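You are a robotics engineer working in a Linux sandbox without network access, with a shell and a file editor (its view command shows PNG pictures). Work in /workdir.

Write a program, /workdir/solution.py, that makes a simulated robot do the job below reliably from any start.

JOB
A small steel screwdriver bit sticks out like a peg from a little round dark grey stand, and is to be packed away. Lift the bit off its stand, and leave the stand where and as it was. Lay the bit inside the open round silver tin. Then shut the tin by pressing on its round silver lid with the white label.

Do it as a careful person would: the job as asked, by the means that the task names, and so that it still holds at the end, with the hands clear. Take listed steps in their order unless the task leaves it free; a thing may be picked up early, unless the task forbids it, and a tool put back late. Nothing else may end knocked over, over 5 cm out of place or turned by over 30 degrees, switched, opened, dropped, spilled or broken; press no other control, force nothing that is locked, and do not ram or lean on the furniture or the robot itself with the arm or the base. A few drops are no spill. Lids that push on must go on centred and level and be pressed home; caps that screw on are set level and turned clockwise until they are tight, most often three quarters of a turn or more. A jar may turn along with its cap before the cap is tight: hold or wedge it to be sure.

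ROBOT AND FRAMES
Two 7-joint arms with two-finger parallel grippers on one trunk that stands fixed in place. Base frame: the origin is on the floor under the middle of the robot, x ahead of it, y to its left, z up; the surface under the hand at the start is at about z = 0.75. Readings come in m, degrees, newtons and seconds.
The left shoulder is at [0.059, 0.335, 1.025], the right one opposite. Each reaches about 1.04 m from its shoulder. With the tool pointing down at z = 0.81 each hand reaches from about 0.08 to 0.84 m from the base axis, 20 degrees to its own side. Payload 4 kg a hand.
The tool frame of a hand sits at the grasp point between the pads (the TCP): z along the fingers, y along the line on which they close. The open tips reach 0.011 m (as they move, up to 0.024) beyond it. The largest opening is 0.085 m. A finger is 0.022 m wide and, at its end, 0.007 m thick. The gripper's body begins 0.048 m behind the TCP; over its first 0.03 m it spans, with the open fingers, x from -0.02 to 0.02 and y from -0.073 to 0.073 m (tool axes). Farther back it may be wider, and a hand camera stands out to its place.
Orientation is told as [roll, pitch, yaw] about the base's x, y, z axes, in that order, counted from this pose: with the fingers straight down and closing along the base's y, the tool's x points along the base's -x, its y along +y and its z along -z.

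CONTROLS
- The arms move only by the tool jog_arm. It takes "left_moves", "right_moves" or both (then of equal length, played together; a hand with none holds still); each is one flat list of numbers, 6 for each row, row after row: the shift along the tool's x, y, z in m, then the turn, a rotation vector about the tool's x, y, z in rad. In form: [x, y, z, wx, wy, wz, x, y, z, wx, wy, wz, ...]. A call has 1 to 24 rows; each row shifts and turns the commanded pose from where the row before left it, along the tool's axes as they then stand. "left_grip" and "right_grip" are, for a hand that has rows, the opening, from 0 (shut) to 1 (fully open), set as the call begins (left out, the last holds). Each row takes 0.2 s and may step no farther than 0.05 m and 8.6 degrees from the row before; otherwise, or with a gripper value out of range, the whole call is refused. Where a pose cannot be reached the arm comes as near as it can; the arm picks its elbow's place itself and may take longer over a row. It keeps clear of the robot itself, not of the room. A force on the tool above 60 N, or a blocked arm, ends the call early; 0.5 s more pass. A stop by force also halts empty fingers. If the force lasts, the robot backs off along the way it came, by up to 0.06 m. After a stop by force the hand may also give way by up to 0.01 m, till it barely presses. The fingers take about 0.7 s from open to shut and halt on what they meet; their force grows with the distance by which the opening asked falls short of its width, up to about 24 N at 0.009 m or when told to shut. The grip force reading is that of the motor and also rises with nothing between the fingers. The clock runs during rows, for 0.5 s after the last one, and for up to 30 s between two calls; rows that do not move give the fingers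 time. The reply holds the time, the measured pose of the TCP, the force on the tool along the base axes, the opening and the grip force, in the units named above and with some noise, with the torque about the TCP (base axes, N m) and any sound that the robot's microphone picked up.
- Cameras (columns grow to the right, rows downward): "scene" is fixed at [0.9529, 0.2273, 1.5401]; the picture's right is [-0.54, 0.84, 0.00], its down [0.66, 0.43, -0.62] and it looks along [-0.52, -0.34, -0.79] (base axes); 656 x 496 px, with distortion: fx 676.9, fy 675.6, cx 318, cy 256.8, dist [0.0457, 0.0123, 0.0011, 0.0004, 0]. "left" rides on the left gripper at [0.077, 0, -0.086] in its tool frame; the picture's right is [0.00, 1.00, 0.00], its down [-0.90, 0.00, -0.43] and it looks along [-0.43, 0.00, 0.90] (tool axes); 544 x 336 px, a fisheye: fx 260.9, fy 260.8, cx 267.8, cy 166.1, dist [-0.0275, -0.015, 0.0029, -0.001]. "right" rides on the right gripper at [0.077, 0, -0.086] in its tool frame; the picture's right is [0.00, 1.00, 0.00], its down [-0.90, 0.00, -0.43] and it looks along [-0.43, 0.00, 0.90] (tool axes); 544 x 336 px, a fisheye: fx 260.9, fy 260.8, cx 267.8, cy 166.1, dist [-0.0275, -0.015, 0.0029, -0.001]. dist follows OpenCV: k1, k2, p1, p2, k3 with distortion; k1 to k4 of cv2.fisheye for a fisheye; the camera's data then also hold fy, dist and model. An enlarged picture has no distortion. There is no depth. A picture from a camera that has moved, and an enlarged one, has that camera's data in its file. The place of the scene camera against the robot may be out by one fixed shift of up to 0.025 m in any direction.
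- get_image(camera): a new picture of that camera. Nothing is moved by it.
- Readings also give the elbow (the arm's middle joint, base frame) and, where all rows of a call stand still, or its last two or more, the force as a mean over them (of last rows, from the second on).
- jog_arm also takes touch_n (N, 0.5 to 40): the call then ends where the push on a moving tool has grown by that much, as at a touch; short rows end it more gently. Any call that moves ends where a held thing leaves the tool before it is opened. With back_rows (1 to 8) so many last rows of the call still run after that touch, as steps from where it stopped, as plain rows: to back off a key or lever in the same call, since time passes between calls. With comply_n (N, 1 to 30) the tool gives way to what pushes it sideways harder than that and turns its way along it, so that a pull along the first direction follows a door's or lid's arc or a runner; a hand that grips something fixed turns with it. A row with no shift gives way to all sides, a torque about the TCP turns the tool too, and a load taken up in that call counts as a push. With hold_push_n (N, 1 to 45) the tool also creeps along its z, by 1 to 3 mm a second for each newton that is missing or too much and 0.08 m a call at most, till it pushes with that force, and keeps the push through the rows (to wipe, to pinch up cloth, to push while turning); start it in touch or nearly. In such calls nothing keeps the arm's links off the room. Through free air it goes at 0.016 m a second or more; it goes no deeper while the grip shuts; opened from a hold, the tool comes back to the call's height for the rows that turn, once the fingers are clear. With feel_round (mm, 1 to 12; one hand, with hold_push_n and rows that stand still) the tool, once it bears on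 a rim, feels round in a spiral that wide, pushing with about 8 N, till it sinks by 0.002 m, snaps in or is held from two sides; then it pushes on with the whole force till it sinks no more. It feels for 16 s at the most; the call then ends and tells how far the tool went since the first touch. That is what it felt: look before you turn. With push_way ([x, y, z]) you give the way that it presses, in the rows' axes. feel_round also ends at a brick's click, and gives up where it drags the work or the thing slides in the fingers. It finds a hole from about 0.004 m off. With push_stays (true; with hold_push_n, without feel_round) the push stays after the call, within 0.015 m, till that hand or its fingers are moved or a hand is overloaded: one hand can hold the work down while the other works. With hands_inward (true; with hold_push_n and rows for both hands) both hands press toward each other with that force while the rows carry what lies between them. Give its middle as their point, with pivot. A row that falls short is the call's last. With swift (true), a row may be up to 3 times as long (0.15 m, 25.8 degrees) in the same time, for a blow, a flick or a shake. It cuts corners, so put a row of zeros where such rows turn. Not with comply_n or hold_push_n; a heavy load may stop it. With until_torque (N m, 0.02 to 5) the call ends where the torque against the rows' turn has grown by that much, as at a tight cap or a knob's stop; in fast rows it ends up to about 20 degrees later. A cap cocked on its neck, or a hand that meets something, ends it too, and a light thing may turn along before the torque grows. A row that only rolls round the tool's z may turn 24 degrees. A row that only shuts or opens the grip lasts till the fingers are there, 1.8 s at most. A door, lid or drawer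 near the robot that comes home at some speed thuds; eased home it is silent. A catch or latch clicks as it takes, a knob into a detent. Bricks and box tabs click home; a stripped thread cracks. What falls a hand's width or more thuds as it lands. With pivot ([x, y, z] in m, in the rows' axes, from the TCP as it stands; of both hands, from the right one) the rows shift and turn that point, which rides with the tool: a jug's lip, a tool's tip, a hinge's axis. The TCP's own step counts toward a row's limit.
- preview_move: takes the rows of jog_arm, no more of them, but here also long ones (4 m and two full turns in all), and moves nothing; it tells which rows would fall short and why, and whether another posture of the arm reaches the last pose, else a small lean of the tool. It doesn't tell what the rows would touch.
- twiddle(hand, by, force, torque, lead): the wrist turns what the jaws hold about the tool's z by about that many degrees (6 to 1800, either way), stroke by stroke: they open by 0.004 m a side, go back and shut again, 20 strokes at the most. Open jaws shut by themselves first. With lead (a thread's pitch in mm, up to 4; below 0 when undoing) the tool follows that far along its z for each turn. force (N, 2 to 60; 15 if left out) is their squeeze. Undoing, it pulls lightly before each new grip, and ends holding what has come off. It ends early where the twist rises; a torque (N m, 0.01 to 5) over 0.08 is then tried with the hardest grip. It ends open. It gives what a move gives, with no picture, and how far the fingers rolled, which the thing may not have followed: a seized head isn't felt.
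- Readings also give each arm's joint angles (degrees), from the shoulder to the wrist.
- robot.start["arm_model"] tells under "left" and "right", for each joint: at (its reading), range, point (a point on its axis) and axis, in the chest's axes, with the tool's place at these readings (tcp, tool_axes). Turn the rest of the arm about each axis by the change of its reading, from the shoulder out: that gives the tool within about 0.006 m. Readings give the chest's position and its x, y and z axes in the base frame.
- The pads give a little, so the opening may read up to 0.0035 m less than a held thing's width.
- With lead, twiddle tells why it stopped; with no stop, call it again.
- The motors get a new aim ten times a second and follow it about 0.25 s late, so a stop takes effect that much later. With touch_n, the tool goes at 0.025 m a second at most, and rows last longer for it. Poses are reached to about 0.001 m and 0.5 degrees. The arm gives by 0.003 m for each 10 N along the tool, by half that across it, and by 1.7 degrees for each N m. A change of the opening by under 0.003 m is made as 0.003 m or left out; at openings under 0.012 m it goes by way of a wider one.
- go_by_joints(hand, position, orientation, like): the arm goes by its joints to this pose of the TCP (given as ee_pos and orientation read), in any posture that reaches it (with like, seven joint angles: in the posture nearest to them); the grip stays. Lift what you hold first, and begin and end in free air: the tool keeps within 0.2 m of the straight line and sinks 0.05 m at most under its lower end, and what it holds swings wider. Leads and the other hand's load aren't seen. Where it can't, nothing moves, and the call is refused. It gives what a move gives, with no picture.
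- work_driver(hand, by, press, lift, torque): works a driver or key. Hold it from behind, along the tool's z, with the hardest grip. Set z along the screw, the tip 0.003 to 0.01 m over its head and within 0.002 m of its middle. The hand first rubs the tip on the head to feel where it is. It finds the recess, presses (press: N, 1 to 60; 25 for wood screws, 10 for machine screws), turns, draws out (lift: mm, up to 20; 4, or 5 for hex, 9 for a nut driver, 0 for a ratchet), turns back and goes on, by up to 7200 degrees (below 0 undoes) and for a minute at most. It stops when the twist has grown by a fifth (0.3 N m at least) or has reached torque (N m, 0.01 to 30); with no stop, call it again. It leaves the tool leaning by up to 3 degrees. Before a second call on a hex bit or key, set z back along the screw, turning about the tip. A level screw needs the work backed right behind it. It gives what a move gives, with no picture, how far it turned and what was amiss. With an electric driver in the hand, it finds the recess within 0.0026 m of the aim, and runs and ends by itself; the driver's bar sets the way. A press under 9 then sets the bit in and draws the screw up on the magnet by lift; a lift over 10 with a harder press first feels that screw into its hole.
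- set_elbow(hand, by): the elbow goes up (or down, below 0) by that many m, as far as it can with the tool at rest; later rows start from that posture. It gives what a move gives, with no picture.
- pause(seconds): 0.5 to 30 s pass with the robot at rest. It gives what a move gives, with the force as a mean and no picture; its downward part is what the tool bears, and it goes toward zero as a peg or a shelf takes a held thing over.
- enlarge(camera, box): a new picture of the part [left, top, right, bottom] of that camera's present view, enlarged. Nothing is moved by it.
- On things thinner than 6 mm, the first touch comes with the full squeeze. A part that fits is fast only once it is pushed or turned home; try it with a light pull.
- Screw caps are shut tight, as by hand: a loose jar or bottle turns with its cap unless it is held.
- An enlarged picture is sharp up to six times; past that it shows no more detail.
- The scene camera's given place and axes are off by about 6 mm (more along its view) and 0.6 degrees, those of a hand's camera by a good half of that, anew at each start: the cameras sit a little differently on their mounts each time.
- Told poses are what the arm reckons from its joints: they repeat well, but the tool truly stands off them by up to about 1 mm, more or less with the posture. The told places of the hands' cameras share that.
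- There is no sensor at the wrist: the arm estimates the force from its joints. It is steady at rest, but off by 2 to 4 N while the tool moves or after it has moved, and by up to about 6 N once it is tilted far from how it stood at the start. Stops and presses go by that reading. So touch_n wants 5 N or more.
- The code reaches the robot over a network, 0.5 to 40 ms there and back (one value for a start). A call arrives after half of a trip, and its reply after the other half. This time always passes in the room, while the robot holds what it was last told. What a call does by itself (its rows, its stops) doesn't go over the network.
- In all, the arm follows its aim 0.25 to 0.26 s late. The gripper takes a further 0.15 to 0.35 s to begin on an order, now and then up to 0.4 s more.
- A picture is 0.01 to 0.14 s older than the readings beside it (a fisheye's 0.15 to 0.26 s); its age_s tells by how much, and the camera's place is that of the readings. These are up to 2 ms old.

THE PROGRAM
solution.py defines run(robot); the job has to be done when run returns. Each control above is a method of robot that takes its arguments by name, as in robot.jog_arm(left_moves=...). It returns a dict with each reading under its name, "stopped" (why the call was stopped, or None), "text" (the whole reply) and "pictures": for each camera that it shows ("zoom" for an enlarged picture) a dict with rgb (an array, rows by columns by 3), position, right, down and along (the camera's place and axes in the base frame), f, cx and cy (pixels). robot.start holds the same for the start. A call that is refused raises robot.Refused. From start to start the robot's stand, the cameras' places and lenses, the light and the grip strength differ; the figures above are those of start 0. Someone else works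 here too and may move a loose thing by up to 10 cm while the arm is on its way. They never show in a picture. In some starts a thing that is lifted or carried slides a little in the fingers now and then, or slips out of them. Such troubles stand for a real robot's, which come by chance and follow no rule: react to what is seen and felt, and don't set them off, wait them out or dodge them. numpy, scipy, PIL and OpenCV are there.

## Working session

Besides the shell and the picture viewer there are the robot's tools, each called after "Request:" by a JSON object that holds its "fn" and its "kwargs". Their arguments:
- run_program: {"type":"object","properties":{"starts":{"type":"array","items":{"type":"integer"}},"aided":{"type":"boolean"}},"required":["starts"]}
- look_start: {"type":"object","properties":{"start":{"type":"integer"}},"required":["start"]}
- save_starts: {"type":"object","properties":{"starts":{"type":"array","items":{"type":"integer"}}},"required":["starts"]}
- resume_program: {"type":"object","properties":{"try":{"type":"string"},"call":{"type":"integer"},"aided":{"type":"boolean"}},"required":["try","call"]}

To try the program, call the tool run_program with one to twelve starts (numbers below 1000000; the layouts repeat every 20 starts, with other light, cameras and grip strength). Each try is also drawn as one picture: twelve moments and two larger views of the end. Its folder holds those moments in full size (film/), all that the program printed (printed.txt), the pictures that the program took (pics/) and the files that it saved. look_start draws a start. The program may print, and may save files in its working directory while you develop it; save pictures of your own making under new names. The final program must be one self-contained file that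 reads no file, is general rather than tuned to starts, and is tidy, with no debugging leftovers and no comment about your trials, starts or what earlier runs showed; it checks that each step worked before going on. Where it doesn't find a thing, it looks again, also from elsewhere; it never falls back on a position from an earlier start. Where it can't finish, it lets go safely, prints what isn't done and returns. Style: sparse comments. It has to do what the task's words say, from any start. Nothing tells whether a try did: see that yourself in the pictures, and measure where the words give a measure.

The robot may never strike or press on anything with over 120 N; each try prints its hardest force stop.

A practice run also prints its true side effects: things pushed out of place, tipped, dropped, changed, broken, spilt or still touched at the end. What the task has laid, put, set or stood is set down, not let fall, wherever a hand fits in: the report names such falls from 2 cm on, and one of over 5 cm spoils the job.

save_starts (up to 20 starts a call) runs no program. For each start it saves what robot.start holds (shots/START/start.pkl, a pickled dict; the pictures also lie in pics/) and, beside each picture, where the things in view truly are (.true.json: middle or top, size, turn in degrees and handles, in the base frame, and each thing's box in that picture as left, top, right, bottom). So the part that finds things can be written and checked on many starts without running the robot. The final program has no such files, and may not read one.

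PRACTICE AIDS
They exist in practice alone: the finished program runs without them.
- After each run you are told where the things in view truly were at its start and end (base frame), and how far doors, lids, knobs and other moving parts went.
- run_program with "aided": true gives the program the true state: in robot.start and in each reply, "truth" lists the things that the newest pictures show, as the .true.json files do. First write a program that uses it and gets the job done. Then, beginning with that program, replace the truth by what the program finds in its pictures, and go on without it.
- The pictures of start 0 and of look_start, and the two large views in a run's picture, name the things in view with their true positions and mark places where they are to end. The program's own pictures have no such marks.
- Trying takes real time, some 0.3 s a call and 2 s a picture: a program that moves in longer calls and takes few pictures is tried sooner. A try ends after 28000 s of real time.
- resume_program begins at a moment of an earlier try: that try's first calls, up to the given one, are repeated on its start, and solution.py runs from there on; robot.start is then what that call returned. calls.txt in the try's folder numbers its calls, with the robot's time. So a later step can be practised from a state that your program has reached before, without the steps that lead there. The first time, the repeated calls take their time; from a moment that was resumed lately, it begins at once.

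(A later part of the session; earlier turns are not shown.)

```bash
cd /workdir && for s in 0 5; do echo == $s; cut -c1-220 runs/009_start$s/printed.txt | head -70; done
```

```text
== 0
go [0.45 0.3  1.  ] left 1.1 [0.4496, 0.2997, 1.0009] [-0.1, -0.2, -0.1] F [1.3, -1.2, 1.0] gap 0.085 0.0 q [-27.5, 18.6, -41.8, 98.1, 13.2, 68.1, 162.3] None [] []
joints [0.5536 0.002  0.9215] [   0.    25.  -145.7] right 10.0 [0.5536, 0.0017, 0.9219] [0.0, 24.7, -145.6] F [1.0, 2.7, 0.5] gap 0.085 0.1 q [21.3, 31.8, -18.5, 95.4, 19.7, 30.5, -15.6] None [] []
go [0.5536 0.002  0.8415] right 11.0 [0.553, 0.002, 0.8412] [-0.1, 24.9, -145.6] F [0.2, 3.0, -0.6] gap 0.085 0.0 q [25.7, 38.5, -12.0, 100.8, 23.4, 17.6, -19.9] None [] []
go [ 0.5081 -0.029   0.8123] right 13.1 [0.5076, -0.0289, 0.8124] [-0.1, 25.1, -145.5] F [0.1, 3.6, -0.5] gap 0.085 0.0 q [29.8, 36.6, -5.2, 113.1, 25.0, 5.9, -23.1] None [] []
go [0.553  0.0021 0.8414] right 17.0 [0.553, 0.0025, 0.842] [25.2, -0.1, -55.6] F [-1.6, 3.1, -0.4] gap 0.085 0.0 q [12.4, 42.7, -33.6, 100.4, 57.2, 26.1, 42.0] None [] []
go [0.5247 0.0133 0.8604] right 20.2 [0.5249, 0.0137, 0.861] [4.5, -24.8, -1.6] F [0.2, 4.2, 0.8] gap 0.085 0.1 q [18.8, 42.9, -40.0, 98.9, 67.3, 44.7, 83.4] None [] []
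go [ 0.5301 -0.0031  0.8495] right 23.9 [0.5298, -0.0032, 0.8496] [35.0, -0.2, -55.6] F [-0.6, 4.6, -0.2] gap 0.085 0.0 q [16.8, 37.2, -25.9, 114.8, 109.7, 15.7, -14.2] None [] []
go [ 0.5283 -0.0152  0.8306] right 26.8 [0.5279, -0.0156, 0.8306] [-0.2, 50.1, -145.7] F [-0.5, 5.1, 0.3] gap 0.085 0.1 q [-9.6, 70.1, -69.0, 128.3, 142.8, 64.6, -107.0] None [] []
go [ 0.749  -0.1797  0.8782] right 30.5 [0.7485, -0.1789, 0.878] [-0.4, 40.0, -131.0] F [-0.8, 4.6, -1.6] gap 0.085 0.1 q [-1.0, 47.7, -1.5, 80.1, 127.0, -36.4, -91.1] None [] []
go [ 0.7195 -0.2136  0.9518] right 32.7 [0.7186, -0.2124, 0.9528] [-0.1, 40.1, -131.1] F [-1.0, 4.4, 0.4] gap 0.085 0.1 q [-3.3, 38.4, 0.7, 83.3, 130.5, -43.0, -94.5] None [] []
joints [0.5526 0.0365 0.9215] [  0.   25.  148.8] left 42.3 [0.5525, 0.0368, 0.9211] [0.0, 24.9, 149.0] F [0.2, -1.4, 1.3] gap 0.085 0.1 q [19.0, 29.1, -16.8, 100.0, 18.4, 28.0, -15.4] None [] []
go [0.5526 0.0365 0.8415] left 43.4 [0.5524, 0.0364, 0.8419] [0.0, 24.9, 149.0] F [0.7, -0.1, 2.2] gap 0.085 0.0 q [23.8, 36.3, -9.9, 105.1, 22.2, 15.1, -19.7] None [] []
go [0.5056 0.065  0.8123] left 45.4 [0.5055, 0.0651, 0.813] [0.0, 25.1, 149.0] F [1.8, -1.5, 1.0] gap 0.085 0.1 q [28.5, 34.8, -2.7, 117.2, 23.4, 3.2, -22.4] None [] []
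go [0.5521 0.0364 0.8414] left 49.4 [0.5518, 0.0362, 0.8413] [-25.1, -0.1, 58.8] F [0.2, 0.8, 0.2] gap 0.085 0.0 q [11.0, 39.8, -29.7, 104.8, 55.9, 22.2, 41.2] None [] []
go [0.5244 0.0237 0.8604] left 52.6 [0.5237, 0.0234, 0.8603] [-4.7, -24.6, 4.5] F [0.6, -1.0, 0.4] gap 0.085 0.0 q [15.8, 40.3, -38.7, 103.4, 67.4, 42.0, 81.1] None [] []
go [0.5289 0.0404 0.8495] left 56.2 [0.5287, 0.0399, 0.8503] [-34.9, -0.1, 58.8] F [-1.0, -0.4, 0.2] gap 0.085 0.1 q [9.2, 37.0, -32.1, 118.4, 112.9, 19.5, -16.8] None [] []
go [0.5265 0.0524 0.8306] left 59.1 [0.5257, 0.0523, 0.8305] [-0.2, 50.1, 148.5] F [-0.1, -3.0, 0.4] gap 0.085 0.2 q [-13.3, 70.6, -69.7, 132.2, 143.6, 68.1, -108.4] None [] []
go [ 0.7403 -0.1113  0.8308] left 62.1 [0.74, -0.1119, 0.8308] [-0.8, 62.8, 131.3] F [-0.3, -1.0, 2.6] gap 0.0452 0.1 q [-4.4, 81.6, -64.6, 82.3, 153.1, 23.3, -86.5] None [] []
go [ 0.7641 -0.1379  0.7786] left 65.1 [0.7636, -0.1376, 0.7788] [-0.7, 63.0, 131.4] F [-0.3, -2.1, 0.5] gap 0.0452 0.1 q [-0.2, 88.9, -65.0, 72.5, 156.1, 20.5, -84.4] None [] []
go [ 0.7641 -0.1379  0.7726] left 67.5 [0.7635, -0.1383, 0.7731] [-0.6, 63.0, 131.5] F [1.2, -0.8, 2.0] gap 0.0452 0.0 q [-0.1, 89.7, -65.3, 72.1, 156.7, 20.5, -84.3] None [] []
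grip left 69.1 [0.7634, -0.1383, 0.7728] [-0.6, 63.0, 131.5] F [1.1, -0.8, 2.1] gap 0.0273 24.0 q [-0.1, 89.7, -65.3, 72.1, 156.7, 20.6, -84.3] None [] []
go [ 0.7617 -0.1652  0.8552] right 71.8 [0.7615, -0.1651, 0.8552] [0.1, 39.9, -131.1] F [-1.0, 3.9, -0.3] gap 0.0133 0.0 q [0.3, 51.0, -2.2, 77.9, 126.7, -33.9, -91.4] None [] []
go [ 0.7702 -0.1555  0.8149] right 73.3 [0.7706, -0.1546, 0.8159] [0.0, 39.9, -131.1] F [-1.0, 3.5, -0.1] gap 0.0133 0.1 q [0.7, 55.6, -3.4, 76.4, 124.3, -31.0, -88.2] None [] []
go [ 0.7702 -0.1555  0.7999] right 76.1 [0.7701, -0.1556, 0.8007] [0.0, 39.9, -131.1] F [-1.1, 5.1, 1.3] gap 0.0133 0.1 q [0.1, 57.1, -4.3, 76.6, 123.2, -29.7, -86.1] None [] []
grip right 77.2 [0.77, -0.1555, 0.8005] [0.0, 39.9, -131.1] F [-1.0, 5.2, 1.5] gap 0.0027 18.9 q [0.1, 57.1, -4.3, 76.6, 123.2, -29.7, -86.1] None [] []
go [ 0.7702 -0.1555  0.8049] right 78.9 [0.7699, -0.155, 0.8057] [0.0, 39.9, -131.1] F [-1.0, 4.2, -0.8] gap 0.0027 19.0 q [0.4, 56.5, -3.9, 76.6, 123.3, -30.1, -86.7] None [] []
go [ 0.7702 -0.1555  0.8179] right 80.8 [0.7702, -0.1549, 0.8192] [0.1, 39.9, -131.1] F [0.3, 5.3, -1.0] gap 0.0027 18.8 q [1.0, 55.2, -2.7, 76.5, 123.9, -31.4, -88.2] None [] ['heard: pop']
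grip left 82.5 [0.7636, -0.1378, 0.7728] [-0.6, 63.0, 131.5] F [0.3, -1.6, -0.2] gap 0.0452 0.1 q [-0.2, 89.7, -65.3, 72.1, 156.7, 20.5, -84.3] None [] []
go [ 0.7284 -0.0981  0.8099] left 84.4 [0.728, -0.0981, 0.8104] [-0.6, 63.0, 131.5] F [-0.1, -3.1, 0.7] gap 0.0452 0.1 q [-7.0, 85.0, -66.6, 85.8, 157.6, 26.1, -86.8] None [] []
   MOVED stand3 cross bit [ 0.775 -0.151  0.772] [ 0.775 -0.151  0.79 ] 0 -90.0
go [0.6332 0.0881 0.9125] left 87.4 [0.6327, 0.0879, 0.9133] [-0.5, 62.9, 131.5] F [0.4, -2.7, -1.0] gap 0.0452 0.0 q [-36.5, 69.6, -72.5, 116.2, 155.0, 23.7, -88.0] None [] []
go [ 0.6663 -0.0609  0.8167] right 89.9 [0.6662, -0.0613, 0.8176] [28.0, -0.3, -57.5] F [0.4, 2.5, -0.5] gap 0.0027 18.6 q [24.7, 45.8, 5.1, 90.4, 152.5, -18.1, -55.2] None [] []
go [0.5298 0.0091 0.8126] right 92.4 [0.5289, 0.0084, 0.8118] [-0.4, -25.0, 12.9] F [-1.1, 3.0, -1.0] gap 0.0027 18.9 q [62.0, 43.3, 30.2, 103.5, 152.9, -16.8, -5.6] None [] []
   MOVED lay0 cross bit [ 0.775 -0.151  0.79 ] [0.553 0.013 0.794] 65 76.0
go [0.5689 0.0176 0.8126] right 94.7 [0.5688, 0.0174, 0.8125] [-0.3, -25.0, 12.7] F [-1.6, 3.6, 1.4] gap 0.0027 18.2 q [58.7, 46.3, 30.3, 96.0, 152.6, -21.1, -4.5] None [] []
   MOVED lay1 cross bit [0.553 0.013 0.794] [0.592 0.021 0.795] 65 76.0
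go [0.5689 0.0176 0.7836] right 97.5 [0.5687, 0.0175, 0.7833] [-0.3, -25.0, 12.7] F [-0.5, 3.3, 0.7] gap 0.0027 18.7 q [57.2, 49.1, 27.8, 96.6, 150.8, -17.4, -3.2] None [] []
go [0.5689 0.0176 0.7771] right 99.4 [0.5686, 0.0176, 0.7779] [-0.3, -25.1, 12.7] F [-1.9, 3.0, 1.5] gap 0.0027 18.3 q [56.9, 49.6, 27.3, 96.7, 150.5, -16.6, -3.0] None [] []
grip right 101.2 [0.5685, 0.0175, 0.7781] [-0.3, -25.0, 12.7] F [-2.0, 2.7, 1.3] gap 0.0129 0.0 q [56.9, 49.6, 27.4, 96.7, 150.5, -16.7, -3.0] None [] []
go [0.5689 0.0176 0.8176] right 102.7 [0.5688, 0.0179, 0.8182] [-0.2, -25.1, 12.7] F [-0.3, 2.6, 0.0] gap 0.0129 0.2 q [59.3, 46.0, 31.4, 95.8, 151.7, -22.0, -3.7] None [] []
go [0.5524 0.0031 0.8304] right 105.2 [0.5522, 0.003, 0.8307] [24.9, 0.1, -57.5] F [-1.3, 4.1, 0.3] gap 0.0846 0.1 q [56.3, 42.1, 34.0, 102.4, 122.0, -25.1, -41.9] None [] []
   MOVED laid cross bit [0.592 0.021 0.795] [0.59  0.023 0.754] 90 101.0
   TRUE cross bit [0.59, 0.023, 0.754] 101.0 90 [0.751, 0.757]
   TRUE spares tin [0.58, 0.021, 0.761] -90.0 0 [0.75, 0.772]
   TRUE bit stand [0.775, -0.15, 0.758] -90.0 0 [0.75, 0.766]
go [ 0.5  -0.3   0.95] right 109.3 [0.5019, -0.3001, 0.9502] [24.9, -0.1, -57.4] F [-0.8, 4.3, 0.2] gap 0.0846 0.0 q [26.7, 14.9, 41.2, 118.4, 135.5, -40.2, -13.1] None [] []
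go [0.5403 0.1288 0.8515] left 111.2 [0.5403, 0.1287, 0.8529] [-0.3, 25.1, 104.9] F [-0.6, -1.5, 1.5] gap 0.085 0.0 q [-1.4, 36.6, -16.2, 102.7, 155.8, -32.6, -96.3] None [] []
go [0.5403 0.1288 0.7915] left 113.3 [0.5399, 0.129, 0.792] [0.0, 25.0, 105.0] F [0.5, 0.4, 0.7] gap 0.085 0.1 q [-0.8, 43.5, -15.3, 104.7, 150.2, -25.1, -88.2] None [] []
go [0.5403 0.1288 0.7715] left 116.1 [0.5399, 0.1284, 0.7727] [-0.1, 25.0, 105.0] F [0.8, -0.3, 1.4] gap 0.085 0.1 q [-1.1, 46.0, -15.9, 105.0, 149.2, -22.5, -86.3] None [] []
grip left 117.2 [0.5407, 0.1288, 0.7742] [-0.4, 25.0, 104.9] F [-0.1, -0.4, 3.6] gap 0.0679 21.5 q [-1.0, 45.7, -15.9, 105.1, 149.2, -22.3, -86.3] None [] []
go [0.5403 0.1288 0.8015] left 120.0 [0.5396, 0.1288, 0.8026] [-0.1, 25.0, 105.0] F [-0.3, -0.3, -0.5] gap 0.0679 21.2 q [-0.6, 42.2, -15.2, 104.5, 151.0, -26.3, -89.5] None [] []
go [0.5389 0.0822 0.8015] left 121.3 [0.5379, 0.0822, 0.8022] [-0.2, 25.1, 123.7] F [0.5, 1.5, 1.2] gap 0.0679 21.6 q [12.6, 39.6, -9.2, 109.5, 140.4, -14.1, -105.3] None [] []
   MOVED put0 tin lid [0.541 0.129 0.754] [0.538 0.082 0.783] 1 -73.0
go [0.5807 0.0199 0.7975] left 124.1 [0.5798, 0.0195, 0.7975] [-0.2, 25.0, 123.6] F [-0.1, 0.5, 2.1] gap 0.0679 21.2 q [23.5, 44.6, -1.2, 97.1, 143.5, -20.4, -115.4] None [] []
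   MOVED put1 tin lid [0.538 0.082 0.783] [0.58  0.02  0.778] 1 -73.0
   TRUE tin lid [0.58, 0.02, 0.778] -73.0 1 [0.773, 0.783]
   TRUE spares tin [0.58, 0.021, 0.761] -90.0 0 [0.75, 0.772]
go [0.5801 0.0211 0.7855] left 128.3 [0.5809, 0.0209, 0.7911] [-0.6, 25.3, 123.6] F [-1.4, -1.7, 9.6] gap 0.0679 20.3 q [22.8, 45.3, -2.1, 97.6, 142.6, -18.8, -114.0] None [] []
   MOVED put2 tin lid [0.58  0.02  0.778] [0.581 0.021 0.771] 1 -74.0
   TRUE tin lid [0.581, 0.021, 0.771] -74.0 1 [0.766, 0.775]
   TRUE spares tin [0.581, 0.021, 0.761] -91.0 0 [0.75, 0.772]
grip left 131.7 [0.581, 0.0213, 0.7916] [-0.6, 25.4, 123.6] F [-0.3, -0.6, 1.5] gap 0.085 0.1 q [22.9, 45.2, -2.0, 97.7, 142.5, -18.8, -113.9] None [] []
go [0.5801 0.0211 0.8375] left 132.6 [0.579, 0.0214, 0.8382] [-0.1, 24.8, 123.8] F [1.4, 0.2, 0.7] gap 0.085 0.0 q [26.7, 40.2, 4.0, 96.1, 143.9, -26.8, -117.8] None [] []
   TRUE tin lid [0.581, 0.022, 0.771] -74.0 0 [0.767, 0.775]
   TRUE spares tin [0.581, 0.021, 0.761] -91.0 0 [0.75, 0.772]
grip left 135.8 [0.5793, 0.0214, 0.8378] [-0.1, 24.8, 123.8] F [1.5, 0.6, 0.0] gap 0.0125 0.0 q [26.7, 40.2, 4.0, 96.1, 143.9, -26.8, -117.8] None [] []
go [0.5808 0.0214 0.8079] left 136.5 [0.5804, 0.0218, 0.8083] [-0.1, 24.9, 123.8] F [0.7, 0.2, 0.7] gap 0.0125 0.1 q [24.4, 43.4, 0.6, 96.8, 143.3, -22.5, -115.8] None [] []
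go [0.5808 0.0214 0.7979] left 138.2 [0.5803, 0.0208, 0.8016] [-0.1, 25.0, 123.8] F [-2.5, 0.9, 6.2] gap 0.0125 0.1 q [24.1, 44.1, 0.0, 97.0, 142.6, -21.5, -114.9] None [] []
go [0.5808 0.0214 0.7939] left 139.3 [0.5806, 0.0206, 0.8011] [-0.2, 25.2, 123.7] F [-3.9, 1.2, 11.8] gap 0.0125 0.0 q [23.9, 44.2, -0.3, 97.1, 142.3, -21.1, -114.4] None [] []
go [0.5808 0.0214 0.7899] left 140.4 [0.5809, 0.0208, 0.7999] [-0.3, 25.3, 123.7] F [-3.7, 0.0, 14.2] gap 0.0129 0.5 q [23.7, 44.4, -0.5, 97.1, 142.1, -20.8, -114.1] None [] ['heard: snap']
== 5
go [0.45 0.3  1.  ] left 1.1 [0.4493, 0.3003, 0.9999] [-0.1, -0.1, 0.0] F [0.7, 1.1, -1.3] gap 0.0852 0.0 q [-35.9, 22.6, -55.4, 98.0, 19.6, 69.8, 155.7] None [] []
joints [0.6039 0.0515 0.9215] [   0.    25.  -144.7] right 8.2 [0.6037, 0.0514, 0.921] [0.0, 25.0, -144.8] F [-0.3, 0.1, 2.2] gap 0.0852 0.1 q [24.7, 39.6, -17.7, 80.8, 19.3, 37.0, -13.9] None [] []
go [0.6039 0.0515 0.8415] right 9.1 [0.6035, 0.0518, 0.8414] [-0.1, 25.1, -144.8] F [-0.8, 0.7, 1.9] gap 0.0852 0.1 q [26.9, 45.4, -13.6, 85.8, 21.7, 25.7, -16.9] None [] []
go [0.5591 0.0197 0.8123] right 11.3 [0.5588, 0.019, 0.8127] [0.0, 25.1, -144.8] F [0.5, 1.1, 1.3] gap 0.0852 0.0 q [28.8, 42.5, -9.2, 99.1, 23.2, 14.7, -20.3] None [] []
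go [0.6034 0.0516 0.8414] right 15.3 [0.6037, 0.0518, 0.842] [25.2, 0.0, -54.5] F [0.2, 1.0, 0.9] gap 0.0852 0.0 q [15.5, 49.8, -34.7, 85.3, 50.3, 33.1, 52.8] None [] []
go [0.5748 0.0623 0.8604] right 18.5 [0.5745, 0.0621, 0.861] [4.5, -24.6, -0.5] F [0.5, 0.6, 0.8] gap 0.0852 0.0 q [22.2, 49.4, -39.1, 84.0, 62.7, 49.1, 94.0] None [] []
go [0.5805 0.0459 0.8495] right 21.7 [0.5806, 0.0454, 0.8501] [35.1, 0.2, -54.8] F [1.5, 0.6, 1.7] gap 0.0852 0.1 q [27.2, 40.6, -12.9, 101.5, 67.9, 8.3, 25.5] None [] []
go [0.579  0.0338 0.8306] right 24.6 [0.5783, 0.0335, 0.8309] [0.1, 50.0, -144.5] F [-0.9, 0.6, 2.5] gap 0.0852 0.0 q [43.1, 44.4, 12.0, 117.1, 11.6, -31.7, -15.6] None [] []
go [ 0.8015 -0.1317  0.8782] right 28.1 [0.8013, -0.1309, 0.8782] [-0.4, 40.1, -126.7] F [-1.0, 1.6, 1.2] gap 0.0852 0.1 q [-19.8, 71.7, -67.2, 60.9, 44.9, 43.1, 27.4] None [] []
go [ 0.7746 -0.1678  0.9518] right 30.2 [0.774, -0.1672, 0.952] [0.0, 40.1, -126.7] F [0.6, 0.9, 0.7] gap 0.0852 0.0 q [-26.0, 64.8, -71.4, 65.2, 42.5, 48.0, 26.7] None [] []
joints [0.601  0.0835 0.9215] [  0.   25.  155.1] left 39.5 [0.6009, 0.0827, 0.9216] [-0.3, 24.9, 154.8] F [1.0, 1.4, 0.6] gap 0.0852 0.0 q [13.0, 31.5, -17.3, 95.7, 19.3, 30.1, -15.5] None [] []
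go [0.601  0.0835 0.8415] left 40.4 [0.6015, 0.0838, 0.8419] [-0.1, 25.1, 155.0] F [1.1, 0.8, -0.2] gap 0.0852 0.2 q [16.8, 38.3, -11.2, 100.9, 22.7, 17.4, -19.3] None [] []
go [0.5511 0.1066 0.8123] left 42.5 [0.5511, 0.1071, 0.8124] [-0.1, 25.2, 155.0] F [0.9, 1.1, 0.0] gap 0.0852 0.0 q [21.0, 36.5, -4.4, 113.3, 24.1, 5.6, -22.5] None [] []
go [0.6005 0.0833 0.8414] left 46.4 [0.6006, 0.083, 0.842] [-25.3, -0.1, 64.9] F [0.8, 0.8, 0.8] gap 0.0852 0.0 q [4.1, 42.1, -31.4, 100.6, 54.9, 24.7, 43.8] None [] []
go [0.5743 0.0676 0.8604] left 49.6 [0.574, 0.0672, 0.8612] [-4.8, -24.4, 11.1] F [0.9, 0.6, 0.7] gap 0.0852 0.1 q [9.5, 42.6, -39.5, 98.9, 66.3, 44.0, 84.0] None [] []
go [0.577  0.0847 0.8495] left 53.4 [0.5763, 0.085, 0.8502] [-34.9, 0.0, 64.9] F [2.0, 0.5, 0.0] gap 0.0852 0.1 q [7.4, 36.9, -25.4, 114.8, 109.3, 14.8, -13.8] None [] []
go [0.5733 0.0963 0.8306] left 56.3 [0.5724, 0.0963, 0.831] [-0.3, 49.9, 154.8] F [0.8, -0.5, 1.4] gap 0.0852 0.0 q [-18.5, 69.3, -68.4, 128.3, 142.4, 64.4, -107.5] None [] []
go [ 0.7874 -0.0642  0.8308] left 59.5 [0.7867, -0.0646, 0.8307] [-0.6, 62.9, 135.8] F [1.9, 0.1, 0.0] gap 0.0452 0.2 q [-7.0, 81.1, -62.8, 78.5, 152.0, 20.4, -87.0] None [] []
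go [ 0.8132 -0.0888  0.7786] left 62.5 [0.8126, -0.0896, 0.7783] [-0.5, 63.0, 135.9] F [1.8, 0.9, 0.0] gap 0.0452 0.1 q [-2.5, 88.4, -63.0, 67.9, 154.2, 17.2, -84.6] None [] []
go [ 0.8132 -0.0888  0.7726] left 64.8 [0.8128, -0.0889, 0.7731] [-0.5, 63.0, 136.0] F [1.5, -0.2, -0.2] gap 0.0452 0.0 q [-2.6, 89.2, -63.4, 67.6, 154.8, 17.3, -84.4] None [] []
grip left 66.7 [0.8129, -0.0888, 0.7728] [-0.5, 63.0, 136.0] F [1.3, -0.2, 0.2] gap 0.0272 26.2 q [-2.6, 89.2, -63.4, 67.6, 154.8, 17.3, -84.4] None [] []
go [ 0.813  -0.1162  0.8552] right 69.3 [0.8131, -0.1162, 0.8553] [0.0, 40.2, -126.3] F [0.2, 1.2, 1.5] gap 0.0133 0.0 q [-17.2, 74.5, -66.7, 58.0, 46.4, 42.2, 27.7] None [] []
go [ 0.8206 -0.1059  0.8149] right 70.9 [0.8211, -0.1056, 0.8155] [0.0, 40.2, -126.3] F [-1.1, 1.9, 1.4] gap 0.0133 0.2 q [-15.3, 78.0, -65.0, 56.1, 47.0, 39.6, 28.8] None [] []
go [ 0.8206 -0.1059  0.7999] right 73.6 [0.8202, -0.106, 0.8006] [0.0, 40.2, -126.3] F [0.0, 0.1, 2.6] gap 0.0133 0.0 q [-15.3, 79.1, -64.3, 56.6, 47.2, 38.2, 29.0] None [] []
grip right 75.0 [0.8201, -0.1059, 0.8006] [0.0, 40.2, -126.3] F [-0.6, 0.3, 2.6] gap 0.0029 20.5 q [-15.3, 79.1, -64.3, 56.5, 47.2, 38.2, 29.0] None [] []
go [ 0.8206 -0.1059  0.8049] right 76.7 [0.8205, -0.1058, 0.8062] [-0.1, 40.2, -126.3] F [-0.3, 0.3, 0.6] gap 0.0029 20.4 q [-15.3, 78.7, -64.5, 56.3, 46.9, 38.8, 29.0] None [] []
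go [ 0.8206 -0.1059  0.8179] right 78.6 [0.8204, -0.1054, 0.818] [0.0, 40.2, -126.3] F [-0.8, 1.1, 2.2] gap 0.0029 20.0 q [-15.2, 77.6, -64.7, 56.2, 46.4, 39.6, 28.9] None [] ['heard: pop']
grip left 80.5 [0.8128, -0.0889, 0.773] [-0.5, 63.0, 136.0] F [1.7, 0.0, 0.0] gap 0.0452 0.1 q [-2.6, 89.2, -63.4, 67.6, 154.8, 17.3, -84.4] None [] []
go [ 0.7745 -0.0519  0.8099] left 82.4 [0.7741, -0.0525, 0.8102] [-0.5, 63.0, 136.0] F [2.4, -0.6, -0.1] gap 0.0452 0.0 q [-9.6, 84.5, -65.2, 81.8, 156.4, 23.3, -86.9] None [] []
   MOVED stand3 cross bit [ 0.825 -0.1    0.772] [ 0.826 -0.1    0.789] 1 -93.0
go [0.6712 0.1264 0.9125] left 86.0 [0.6724, 0.1251, 0.9137] [-0.6, 63.0, 135.9] F [1.9, 0.0, 0.8] gap 0.0452 0.0 q [-38.4, 69.3, -70.9, 111.9, 154.6, 21.3, -88.3] None [] []
go [ 0.7162 -0.0111  0.8167] right 88.5 [0.7168, -0.0117, 0.8173] [28.3, -0.2, -56.5] F [0.9, 1.0, -0.1] gap 0.0029 21.0 q [-0.7, 65.7, -55.8, 73.3, 71.2, 43.3, 55.9] None [] []
go [0.5801 0.0581 0.8126] right 91.0 [0.5801, 0.0578, 0.8126] [-0.1, -25.0, 13.4] F [1.2, 2.4, 1.8] gap 0.0029 20.6 q [13.9, 60.7, -55.1, 86.2, 82.2, 56.0, 97.1] None [] []
   MOVED lay0 cross bit [ 0.826 -0.1    0.789] [0.603 0.063 0.793] 65 69.0
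go [0.619  0.0674 0.8126] right 93.0 [0.619, 0.0669, 0.8126] [0.1, -24.8, 13.4] F [0.2, 0.1, 1.9] gap 0.0029 20.7 q [14.1, 64.1, -56.0, 77.7, 80.6, 57.4, 104.8] None [] []
   MOVED lay1 cross bit [0.603 0.063 0.793] [0.642 0.072 0.793] 65 69.0
go [0.619  0.0674 0.7836] right 95.8 [0.6189, 0.0671, 0.7833] [0.1, -24.9, 13.4] F [-0.3, 0.2, 1.1] gap 0.0029 20.9 q [14.7, 66.0, -53.8, 78.5, 83.0, 54.9, 102.2] None [] []
go [0.619  0.0674 0.7771] right 97.7 [0.6191, 0.0675, 0.7782] [0.1, -25.0, 13.4] F [-0.5, 1.5, 3.3] gap 0.0029 20.5 q [14.9, 66.4, -53.4, 78.6, 83.5, 54.4, 101.7] None [] []
grip right 99.4 [0.6191, 0.0675, 0.7783] [0.1, -25.0, 13.4] F [-0.5, 0.8, 3.5] gap 0.0133 0.6 q [14.9, 66.4, -53.4, 78.6, 83.5, 54.4, 101.6] None [] []
go [0.619  0.0674 0.8176] right 100.9 [0.619, 0.067, 0.8171] [0.1, -25.0, 13.4] F [-0.7, 2.1, 1.1] gap 0.0127 0.0 q [14.0, 63.6, -56.2, 77.7, 80.4, 57.5, 104.9] None [] []
go [0.6028 0.0526 0.8304] right 103.5 [0.603, 0.0516, 0.8301] [25.0, 0.1, -56.6] F [-0.1, 0.9, 0.0] gap 0.0848 0.0 q [7.3, 58.7, -54.7, 85.4, 73.4, 45.6, 37.4] None [] []
   MOVED laid cross bit [0.642 0.072 0.793] [0.64  0.072 0.754] 90 100.0
   TRUE cross bit [0.64, 0.072, 0.754] 100.0 90 [0.751, 0.757]
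   TRUE spares tin [0.63, 0.068, 0.761] -90.0 0 [0.75, 0.772]
   TRUE bit stand [0.825, -0.1, 0.758] -90.0 0 [0.75, 0.766]
go [ 0.5  -0.3   0.95] right 107.9 [0.501, -0.3001, 0.9503] [25.0, 0.0, -56.4] F [0.2, 0.6, 1.8] gap 0.0848 0.0 q [-61.5, 43.5, -87.3, 115.7, 53.8, 45.5, 74.9] None [] []
go [0.5903 0.1788 0.8515] left 110.0 [0.591, 0.1771, 0.8531] [0.0, 25.2, 105.0] F [0.5, 1.5, -0.6] gap 0.0852 0.1 q [-4.9, 40.6, -12.3, 93.2, 155.5, -41.0, -91.1] None [] []
go [0.5903 0.1788 0.7915] left 112.9 [0.5909, 0.1791, 0.7927] [0.1, 24.8, 105.1] F [1.7, -0.2, 0.6] gap 0.0852 0.1 q [-3.8, 46.5, -10.6, 95.2, 150.9, -34.4, -84.6] None [] []
go [0.5903 0.1788 0.7715] left 115.7 [0.591, 0.1786, 0.7726] [0.2, 24.8, 105.1] F [0.7, 0.7, 0.5] gap 0.0852 0.1 q [-3.9, 48.7, -10.9, 95.4, 150.0, -32.2, -82.8] None [] []
grip left 117.0 [0.591, 0.1787, 0.7728] [0.2, 24.8, 105.1] F [0.7, 1.0, 1.0] gap 0.0688 24.9 q [-3.9, 48.7, -10.9, 95.4, 150.0, -32.3, -82.9] None [] []
go [0.5903 0.1788 0.8015] left 120.0 [0.591, 0.1786, 0.8027] [0.1, 24.8, 105.1] F [1.4, 1.7, -0.8] gap 0.0688 24.7 q [-3.7, 45.4, -10.5, 94.9, 151.6, -35.6, -85.7] None [] []
go [0.5827 0.1245 0.8015] left 122.0 [0.5829, 0.1245, 0.8016] [0.1, 24.8, 129.8] F [1.8, 0.2, 0.1] gap 0.0688 25.2 q [10.7, 41.2, -4.0, 104.6, 138.9, -18.6, -105.6] None [] []
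   MOVED put0 tin lid [0.591 0.18  0.754] [0.583 0.126 0.783] 0 -65.0
go [0.6308 0.067  0.7975] left 125.6 [0.6306, 0.067, 0.7985] [0.1, 24.8, 129.8] F [0.6, 1.0, 0.4] gap 0.0688 25.1 q [20.4, 46.5, 3.3, 91.9, 141.8, -25.0, -115.7] None [] []
   MOVED put1 tin lid [0.583 0.126 0.783] [0.631 0.069 0.78 ] 0 -65.0
   TRUE tin lid [0.631, 0.069, 0.78] -65.0 0 [0.776, 0.784]
   TRUE spares tin [0.63, 0.068, 0.761] -90.0 0 [0.75, 0.772]
go [0.6301 0.0668 0.7855] left 129.8 [0.6304, 0.0664, 0.7899] [0.1, 24.9, 129.8] F [1.3, 1.1, 4.8] gap 0.0688 24.8 q [20.0, 47.4, 2.5, 92.1, 140.9, -23.7, -114.6] None [] []
   MOVED put2 tin lid [0.631 0.069 0.78 ] [0.63  0.068 0.771] 0 -65.0
   TRUE tin lid [0.63, 0.068, 0.771] -65.0 0 [0.767, 0.775]
   TRUE spares tin [0.63, 0.068, 0.761] -90.0 0 [0.75, 0.772]
grip left 132.8 [0.6301, 0.0665, 0.79] [0.1, 24.8, 129.8] F [0.9, 1.1, 0.5] gap 0.0852 0.0 q [20.2, 47.3, 2.8, 92.1, 141.0, -24.0, -114.7] None [] []
go [0.6301 0.0668 0.8375] left 134.4 [0.6298, 0.0667, 0.8384] [0.1, 24.8, 129.8] F [1.7, 1.2, 0.5] gap 0.0852 0.1 q [23.2, 42.6, 7.8, 90.8, 142.4, -30.6, -118.1] None [] []
   TRUE tin lid [0.63, 0.068, 0.771] -65.0 0 [0.767, 0.775]
   TRUE spares tin [0.63, 0.068, 0.761] -90.0 0 [0.75, 0.772]
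grip left 137.8 [0.6299, 0.0667, 0.8384] [0.1, 24.8, 129.8] F [1.8, 1.2, 0.6] gap 0.0127 0.0 q [23.2, 42.6, 7.8, 90.8, 142.4, -30.6, -118.1] None [] []
go [0.6297 0.0683 0.8079] left 138.5 [0.6301, 0.0681, 0.8095] [0.1, 24.9, 129.8] F [0.9, 1.3, 0.2] gap 0.0133 0.2 q [21.0, 45.3, 4.4, 91.9, 141.6, -26.4, -115.9] None [] []
go [0.6297 0.0683 0.7979] left 140.2 [0.6299, 0.0681, 0.8017] [0.0, 25.0, 129.7] F [0.7, 1.0, 4.3] gap 0.0133 0.0 q [20.6, 46.0, 3.8, 92.2, 140.8, -25.2, -114.8] None [] []
go [0.6297 0.0683 0.7939] left 141.4 [0.6302, 0.0679, 0.8014] [-0.1, 25.1, 129.7] F [-0.7, 2.5, 9.4] gap 0.0133 0.0 q [20.5, 46.1, 3.7, 92.3, 140.6, -24.9, -114.6] None [] []
go [0.6297 0.0683 0.7899] left 142.6 [0.6308, 0.0677, 0.8008] [-0.2, 25.3, 129.7] F [-1.6, 2.5, 14.7] gap 0.0133 0.1 q [20.4, 46.1, 3.5, 92.4, 140.3, -24.5, -114.2] None [] []
```

```bash
cd /workdir && tail -n 22 runs/009_start5/printed.txt | cut -c1-900 | tail -n 8; cat dev/mont.py; cat > dev/dump.py <<'E'
import pickle,sys,cv2,numpy as np
run=sys.argv[1];key=sys.argv[2];out=sys.argv[3];cols=int(sys.argv[4]);W=int(sys.argv[5]);tags=sys.argv[6:]
ims=[]
for r in run.split(','):
  for e in pickle.load(open('runs/%s/log.pkl'%r,'rb')):
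    if tags and e['tag'] not in tags:continue
    p=e.get(key)
    if p is None:continue
    im=cv2.resize(np.ascontiguousarray(p['rgb'][...,::-1]),(W,int(W*p['rgb'].shape[0]/p['rgb'].shape[1])),interpolation=cv2.INTER_AREA)
    cv2.putText(im,r[-7:]+' '+e['tag']+e['h'][0],(3,14),0,0.45,(0,255,0),1);ims.append(im)
H=max(i.shape[0] for i in ims)
rows=-(-len(ims)//cols);M=np.zeros((rows*H,cols*W,3),np.uint8)
for k,i in enumerate(ims):M[k//cols*H:k//cols*H+i.shape[0],k%cols*W:k%cols*W+W]=i
cv2.imwrite(out,M);print(M.shape)
E
python3 dev/dump.py 009_start0 pic /tmp/a.png 4 480; python3 dev/dump.py 009_start0 zoom /tmp/b.png 6 320
```

```text
go [0.6297 0.0683 0.7859] left 143.7 [0.631, 0.0678, 0.7999] [-0.4, 25.4, 129.6] F [-2.9, 2.8, 18.0] gap 0.0133 0.2 q [20.4, 46.2, 3.3, 92.6, 140.1, -24.1, -113.9] None [] ['heard: snap']
go [0.6297 0.0683 0.8119] left 145.4 [0.6287, 0.0683, 0.8124] [-0.1, 24.8, 129.7] F [1.1, 0.9, -0.1] gap 0.0133 0.0 q [21.9, 44.8, 5.7, 92.2, 140.6, -26.9, -115.4] None [] []
go [0.6297 0.0683 0.8619] left 146.8 [0.6286, 0.0684, 0.8626] [-0.2, 25.1, 129.7] F [0.7, 1.9, -0.7] gap 0.0848 0.1 q [23.7, 40.1, 8.6, 90.6, 144.3, -32.7, -120.4] None [] []
   TRUE tin lid [0.629, 0.068, 0.77] -65.0 0 [0.766, 0.774]
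   TRUE spares tin [0.629, 0.068, 0.761] -90.0 0 [0.75, 0.772]

{'stopped': None, 'text': 'left hand would fall short: row 2 (row 2: joint 4, 7 at its end (1 is at the shoulder); short by 0.14 m and 0.0 degrees; no clear posture reaches the last pose from here)', 'left hand would fall short': 'row 2 (row 2: joint 4, 7 at its end (1 is at the shoulder); short by 0.14 m and 0.0 degrees; no clear posture reaches the last pose from here)', 'truth': [{'name': 'bit stand', 'centre': [0.825, -0.1, 0.758], 'size': [0.028, 0.028, 0.016], 'yaw': -90.0, 'tilt': 0, 'foot_top_z': [0.75, 0.766]}, {'name': 'cross bit', 'centre': [0.639, 0.072, 0.754], 'size': [0.004, 0.005, 0.026], 'yaw': 100.0, 'tilt': 90, 'foot_top_z': [0.751, 0.757]}, {'name': 'spares tin', 'centre': [0.629, 0.068, 0.761], 'size': [0.064, 0.064, 0.022], 'yaw': -90.0, 'tilt': 0, 'foot_top_z': [0.75, 0.772]}, {'name': 'tin lid', 'centre': [0.629, 0.068, 0.77], 'size': [0.069, 0.067, 0.008], 'yaw':
{'stopped': None, 'text': 'every row is in reach', 'every row is in reach': '', 'truth': [{'name': 'bit stand', 'centre': [0.825, -0.1, 0.758], 'size': [0.028, 0.028, 0.016], 'yaw': -90.0, 'tilt': 0, 'foot_top_z': [0.75, 0.766]}, {'name': 'cross bit', 'centre': [0.639, 0.072, 0.754], 'size': [0.004, 0.005, 0.026], 'yaw': 100.0, 'tilt': 90, 'foot_top_z': [0.751, 0.757]}, {'name': 'spares tin', 'centre': [0.629, 0.068, 0.761], 'size': [0.064, 0.064, 0.022], 'yaw': -90.0, 'tilt': 0, 'foot_top_z': [0.75, 0.772]}, {'name': 'tin lid', 'centre': [0.629, 0.068, 0.77], 'size': [0.069, 0.067, 0.008], 'yaw': -65.0, 'tilt': 0, 'foot_top_z': [0.766, 0.774]}, {'name': 'precision screwdriver', 'centre': [0.64, 0.134, 0.757], 'size': [0.019, 0.019, 0.12], 'yaw': 83.0, 'tilt': 92, 'foot_top_z': [0.743, 0.771]}, {'name': 'flat bit', 'centre':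 [0.575, 0.134, 0.755], 'size': [0.004, 0.005, 0.026], 'yaw': 83
import sys,glob
from PIL import Image,ImageDraw
def mont(files,out,cols=3,w=656):
    ims=[]
    for f in files:
        im=Image.open(f).convert('RGB');im=im.resize((w,int(im.height*w/im.width)),Image.LANCZOS)
        ImageDraw.Draw(im).text((3,3),'/'.join(f.split('/')[-3:]),fill=(0,255,0));ims.append(im)
    rows=[ims[i:i+cols] for i in range(0,len(ims),cols)]
    W=Image.new('RGB',(w*cols,sum(max(i.height for i in r) for r in rows)));y=0
    for r in rows:
        for k,i in enumerate(r):W.paste(i,(k*w,y))
        y+=max(i.height for i in r)
    W.save(out)
if __name__=='__main__':
    mont(sys.argv[4:],sys.argv[1],int(sys.argv[2]),int(sys.argv[3]))
(2072, 1920, 3)
(1600, 1920, 3)
```

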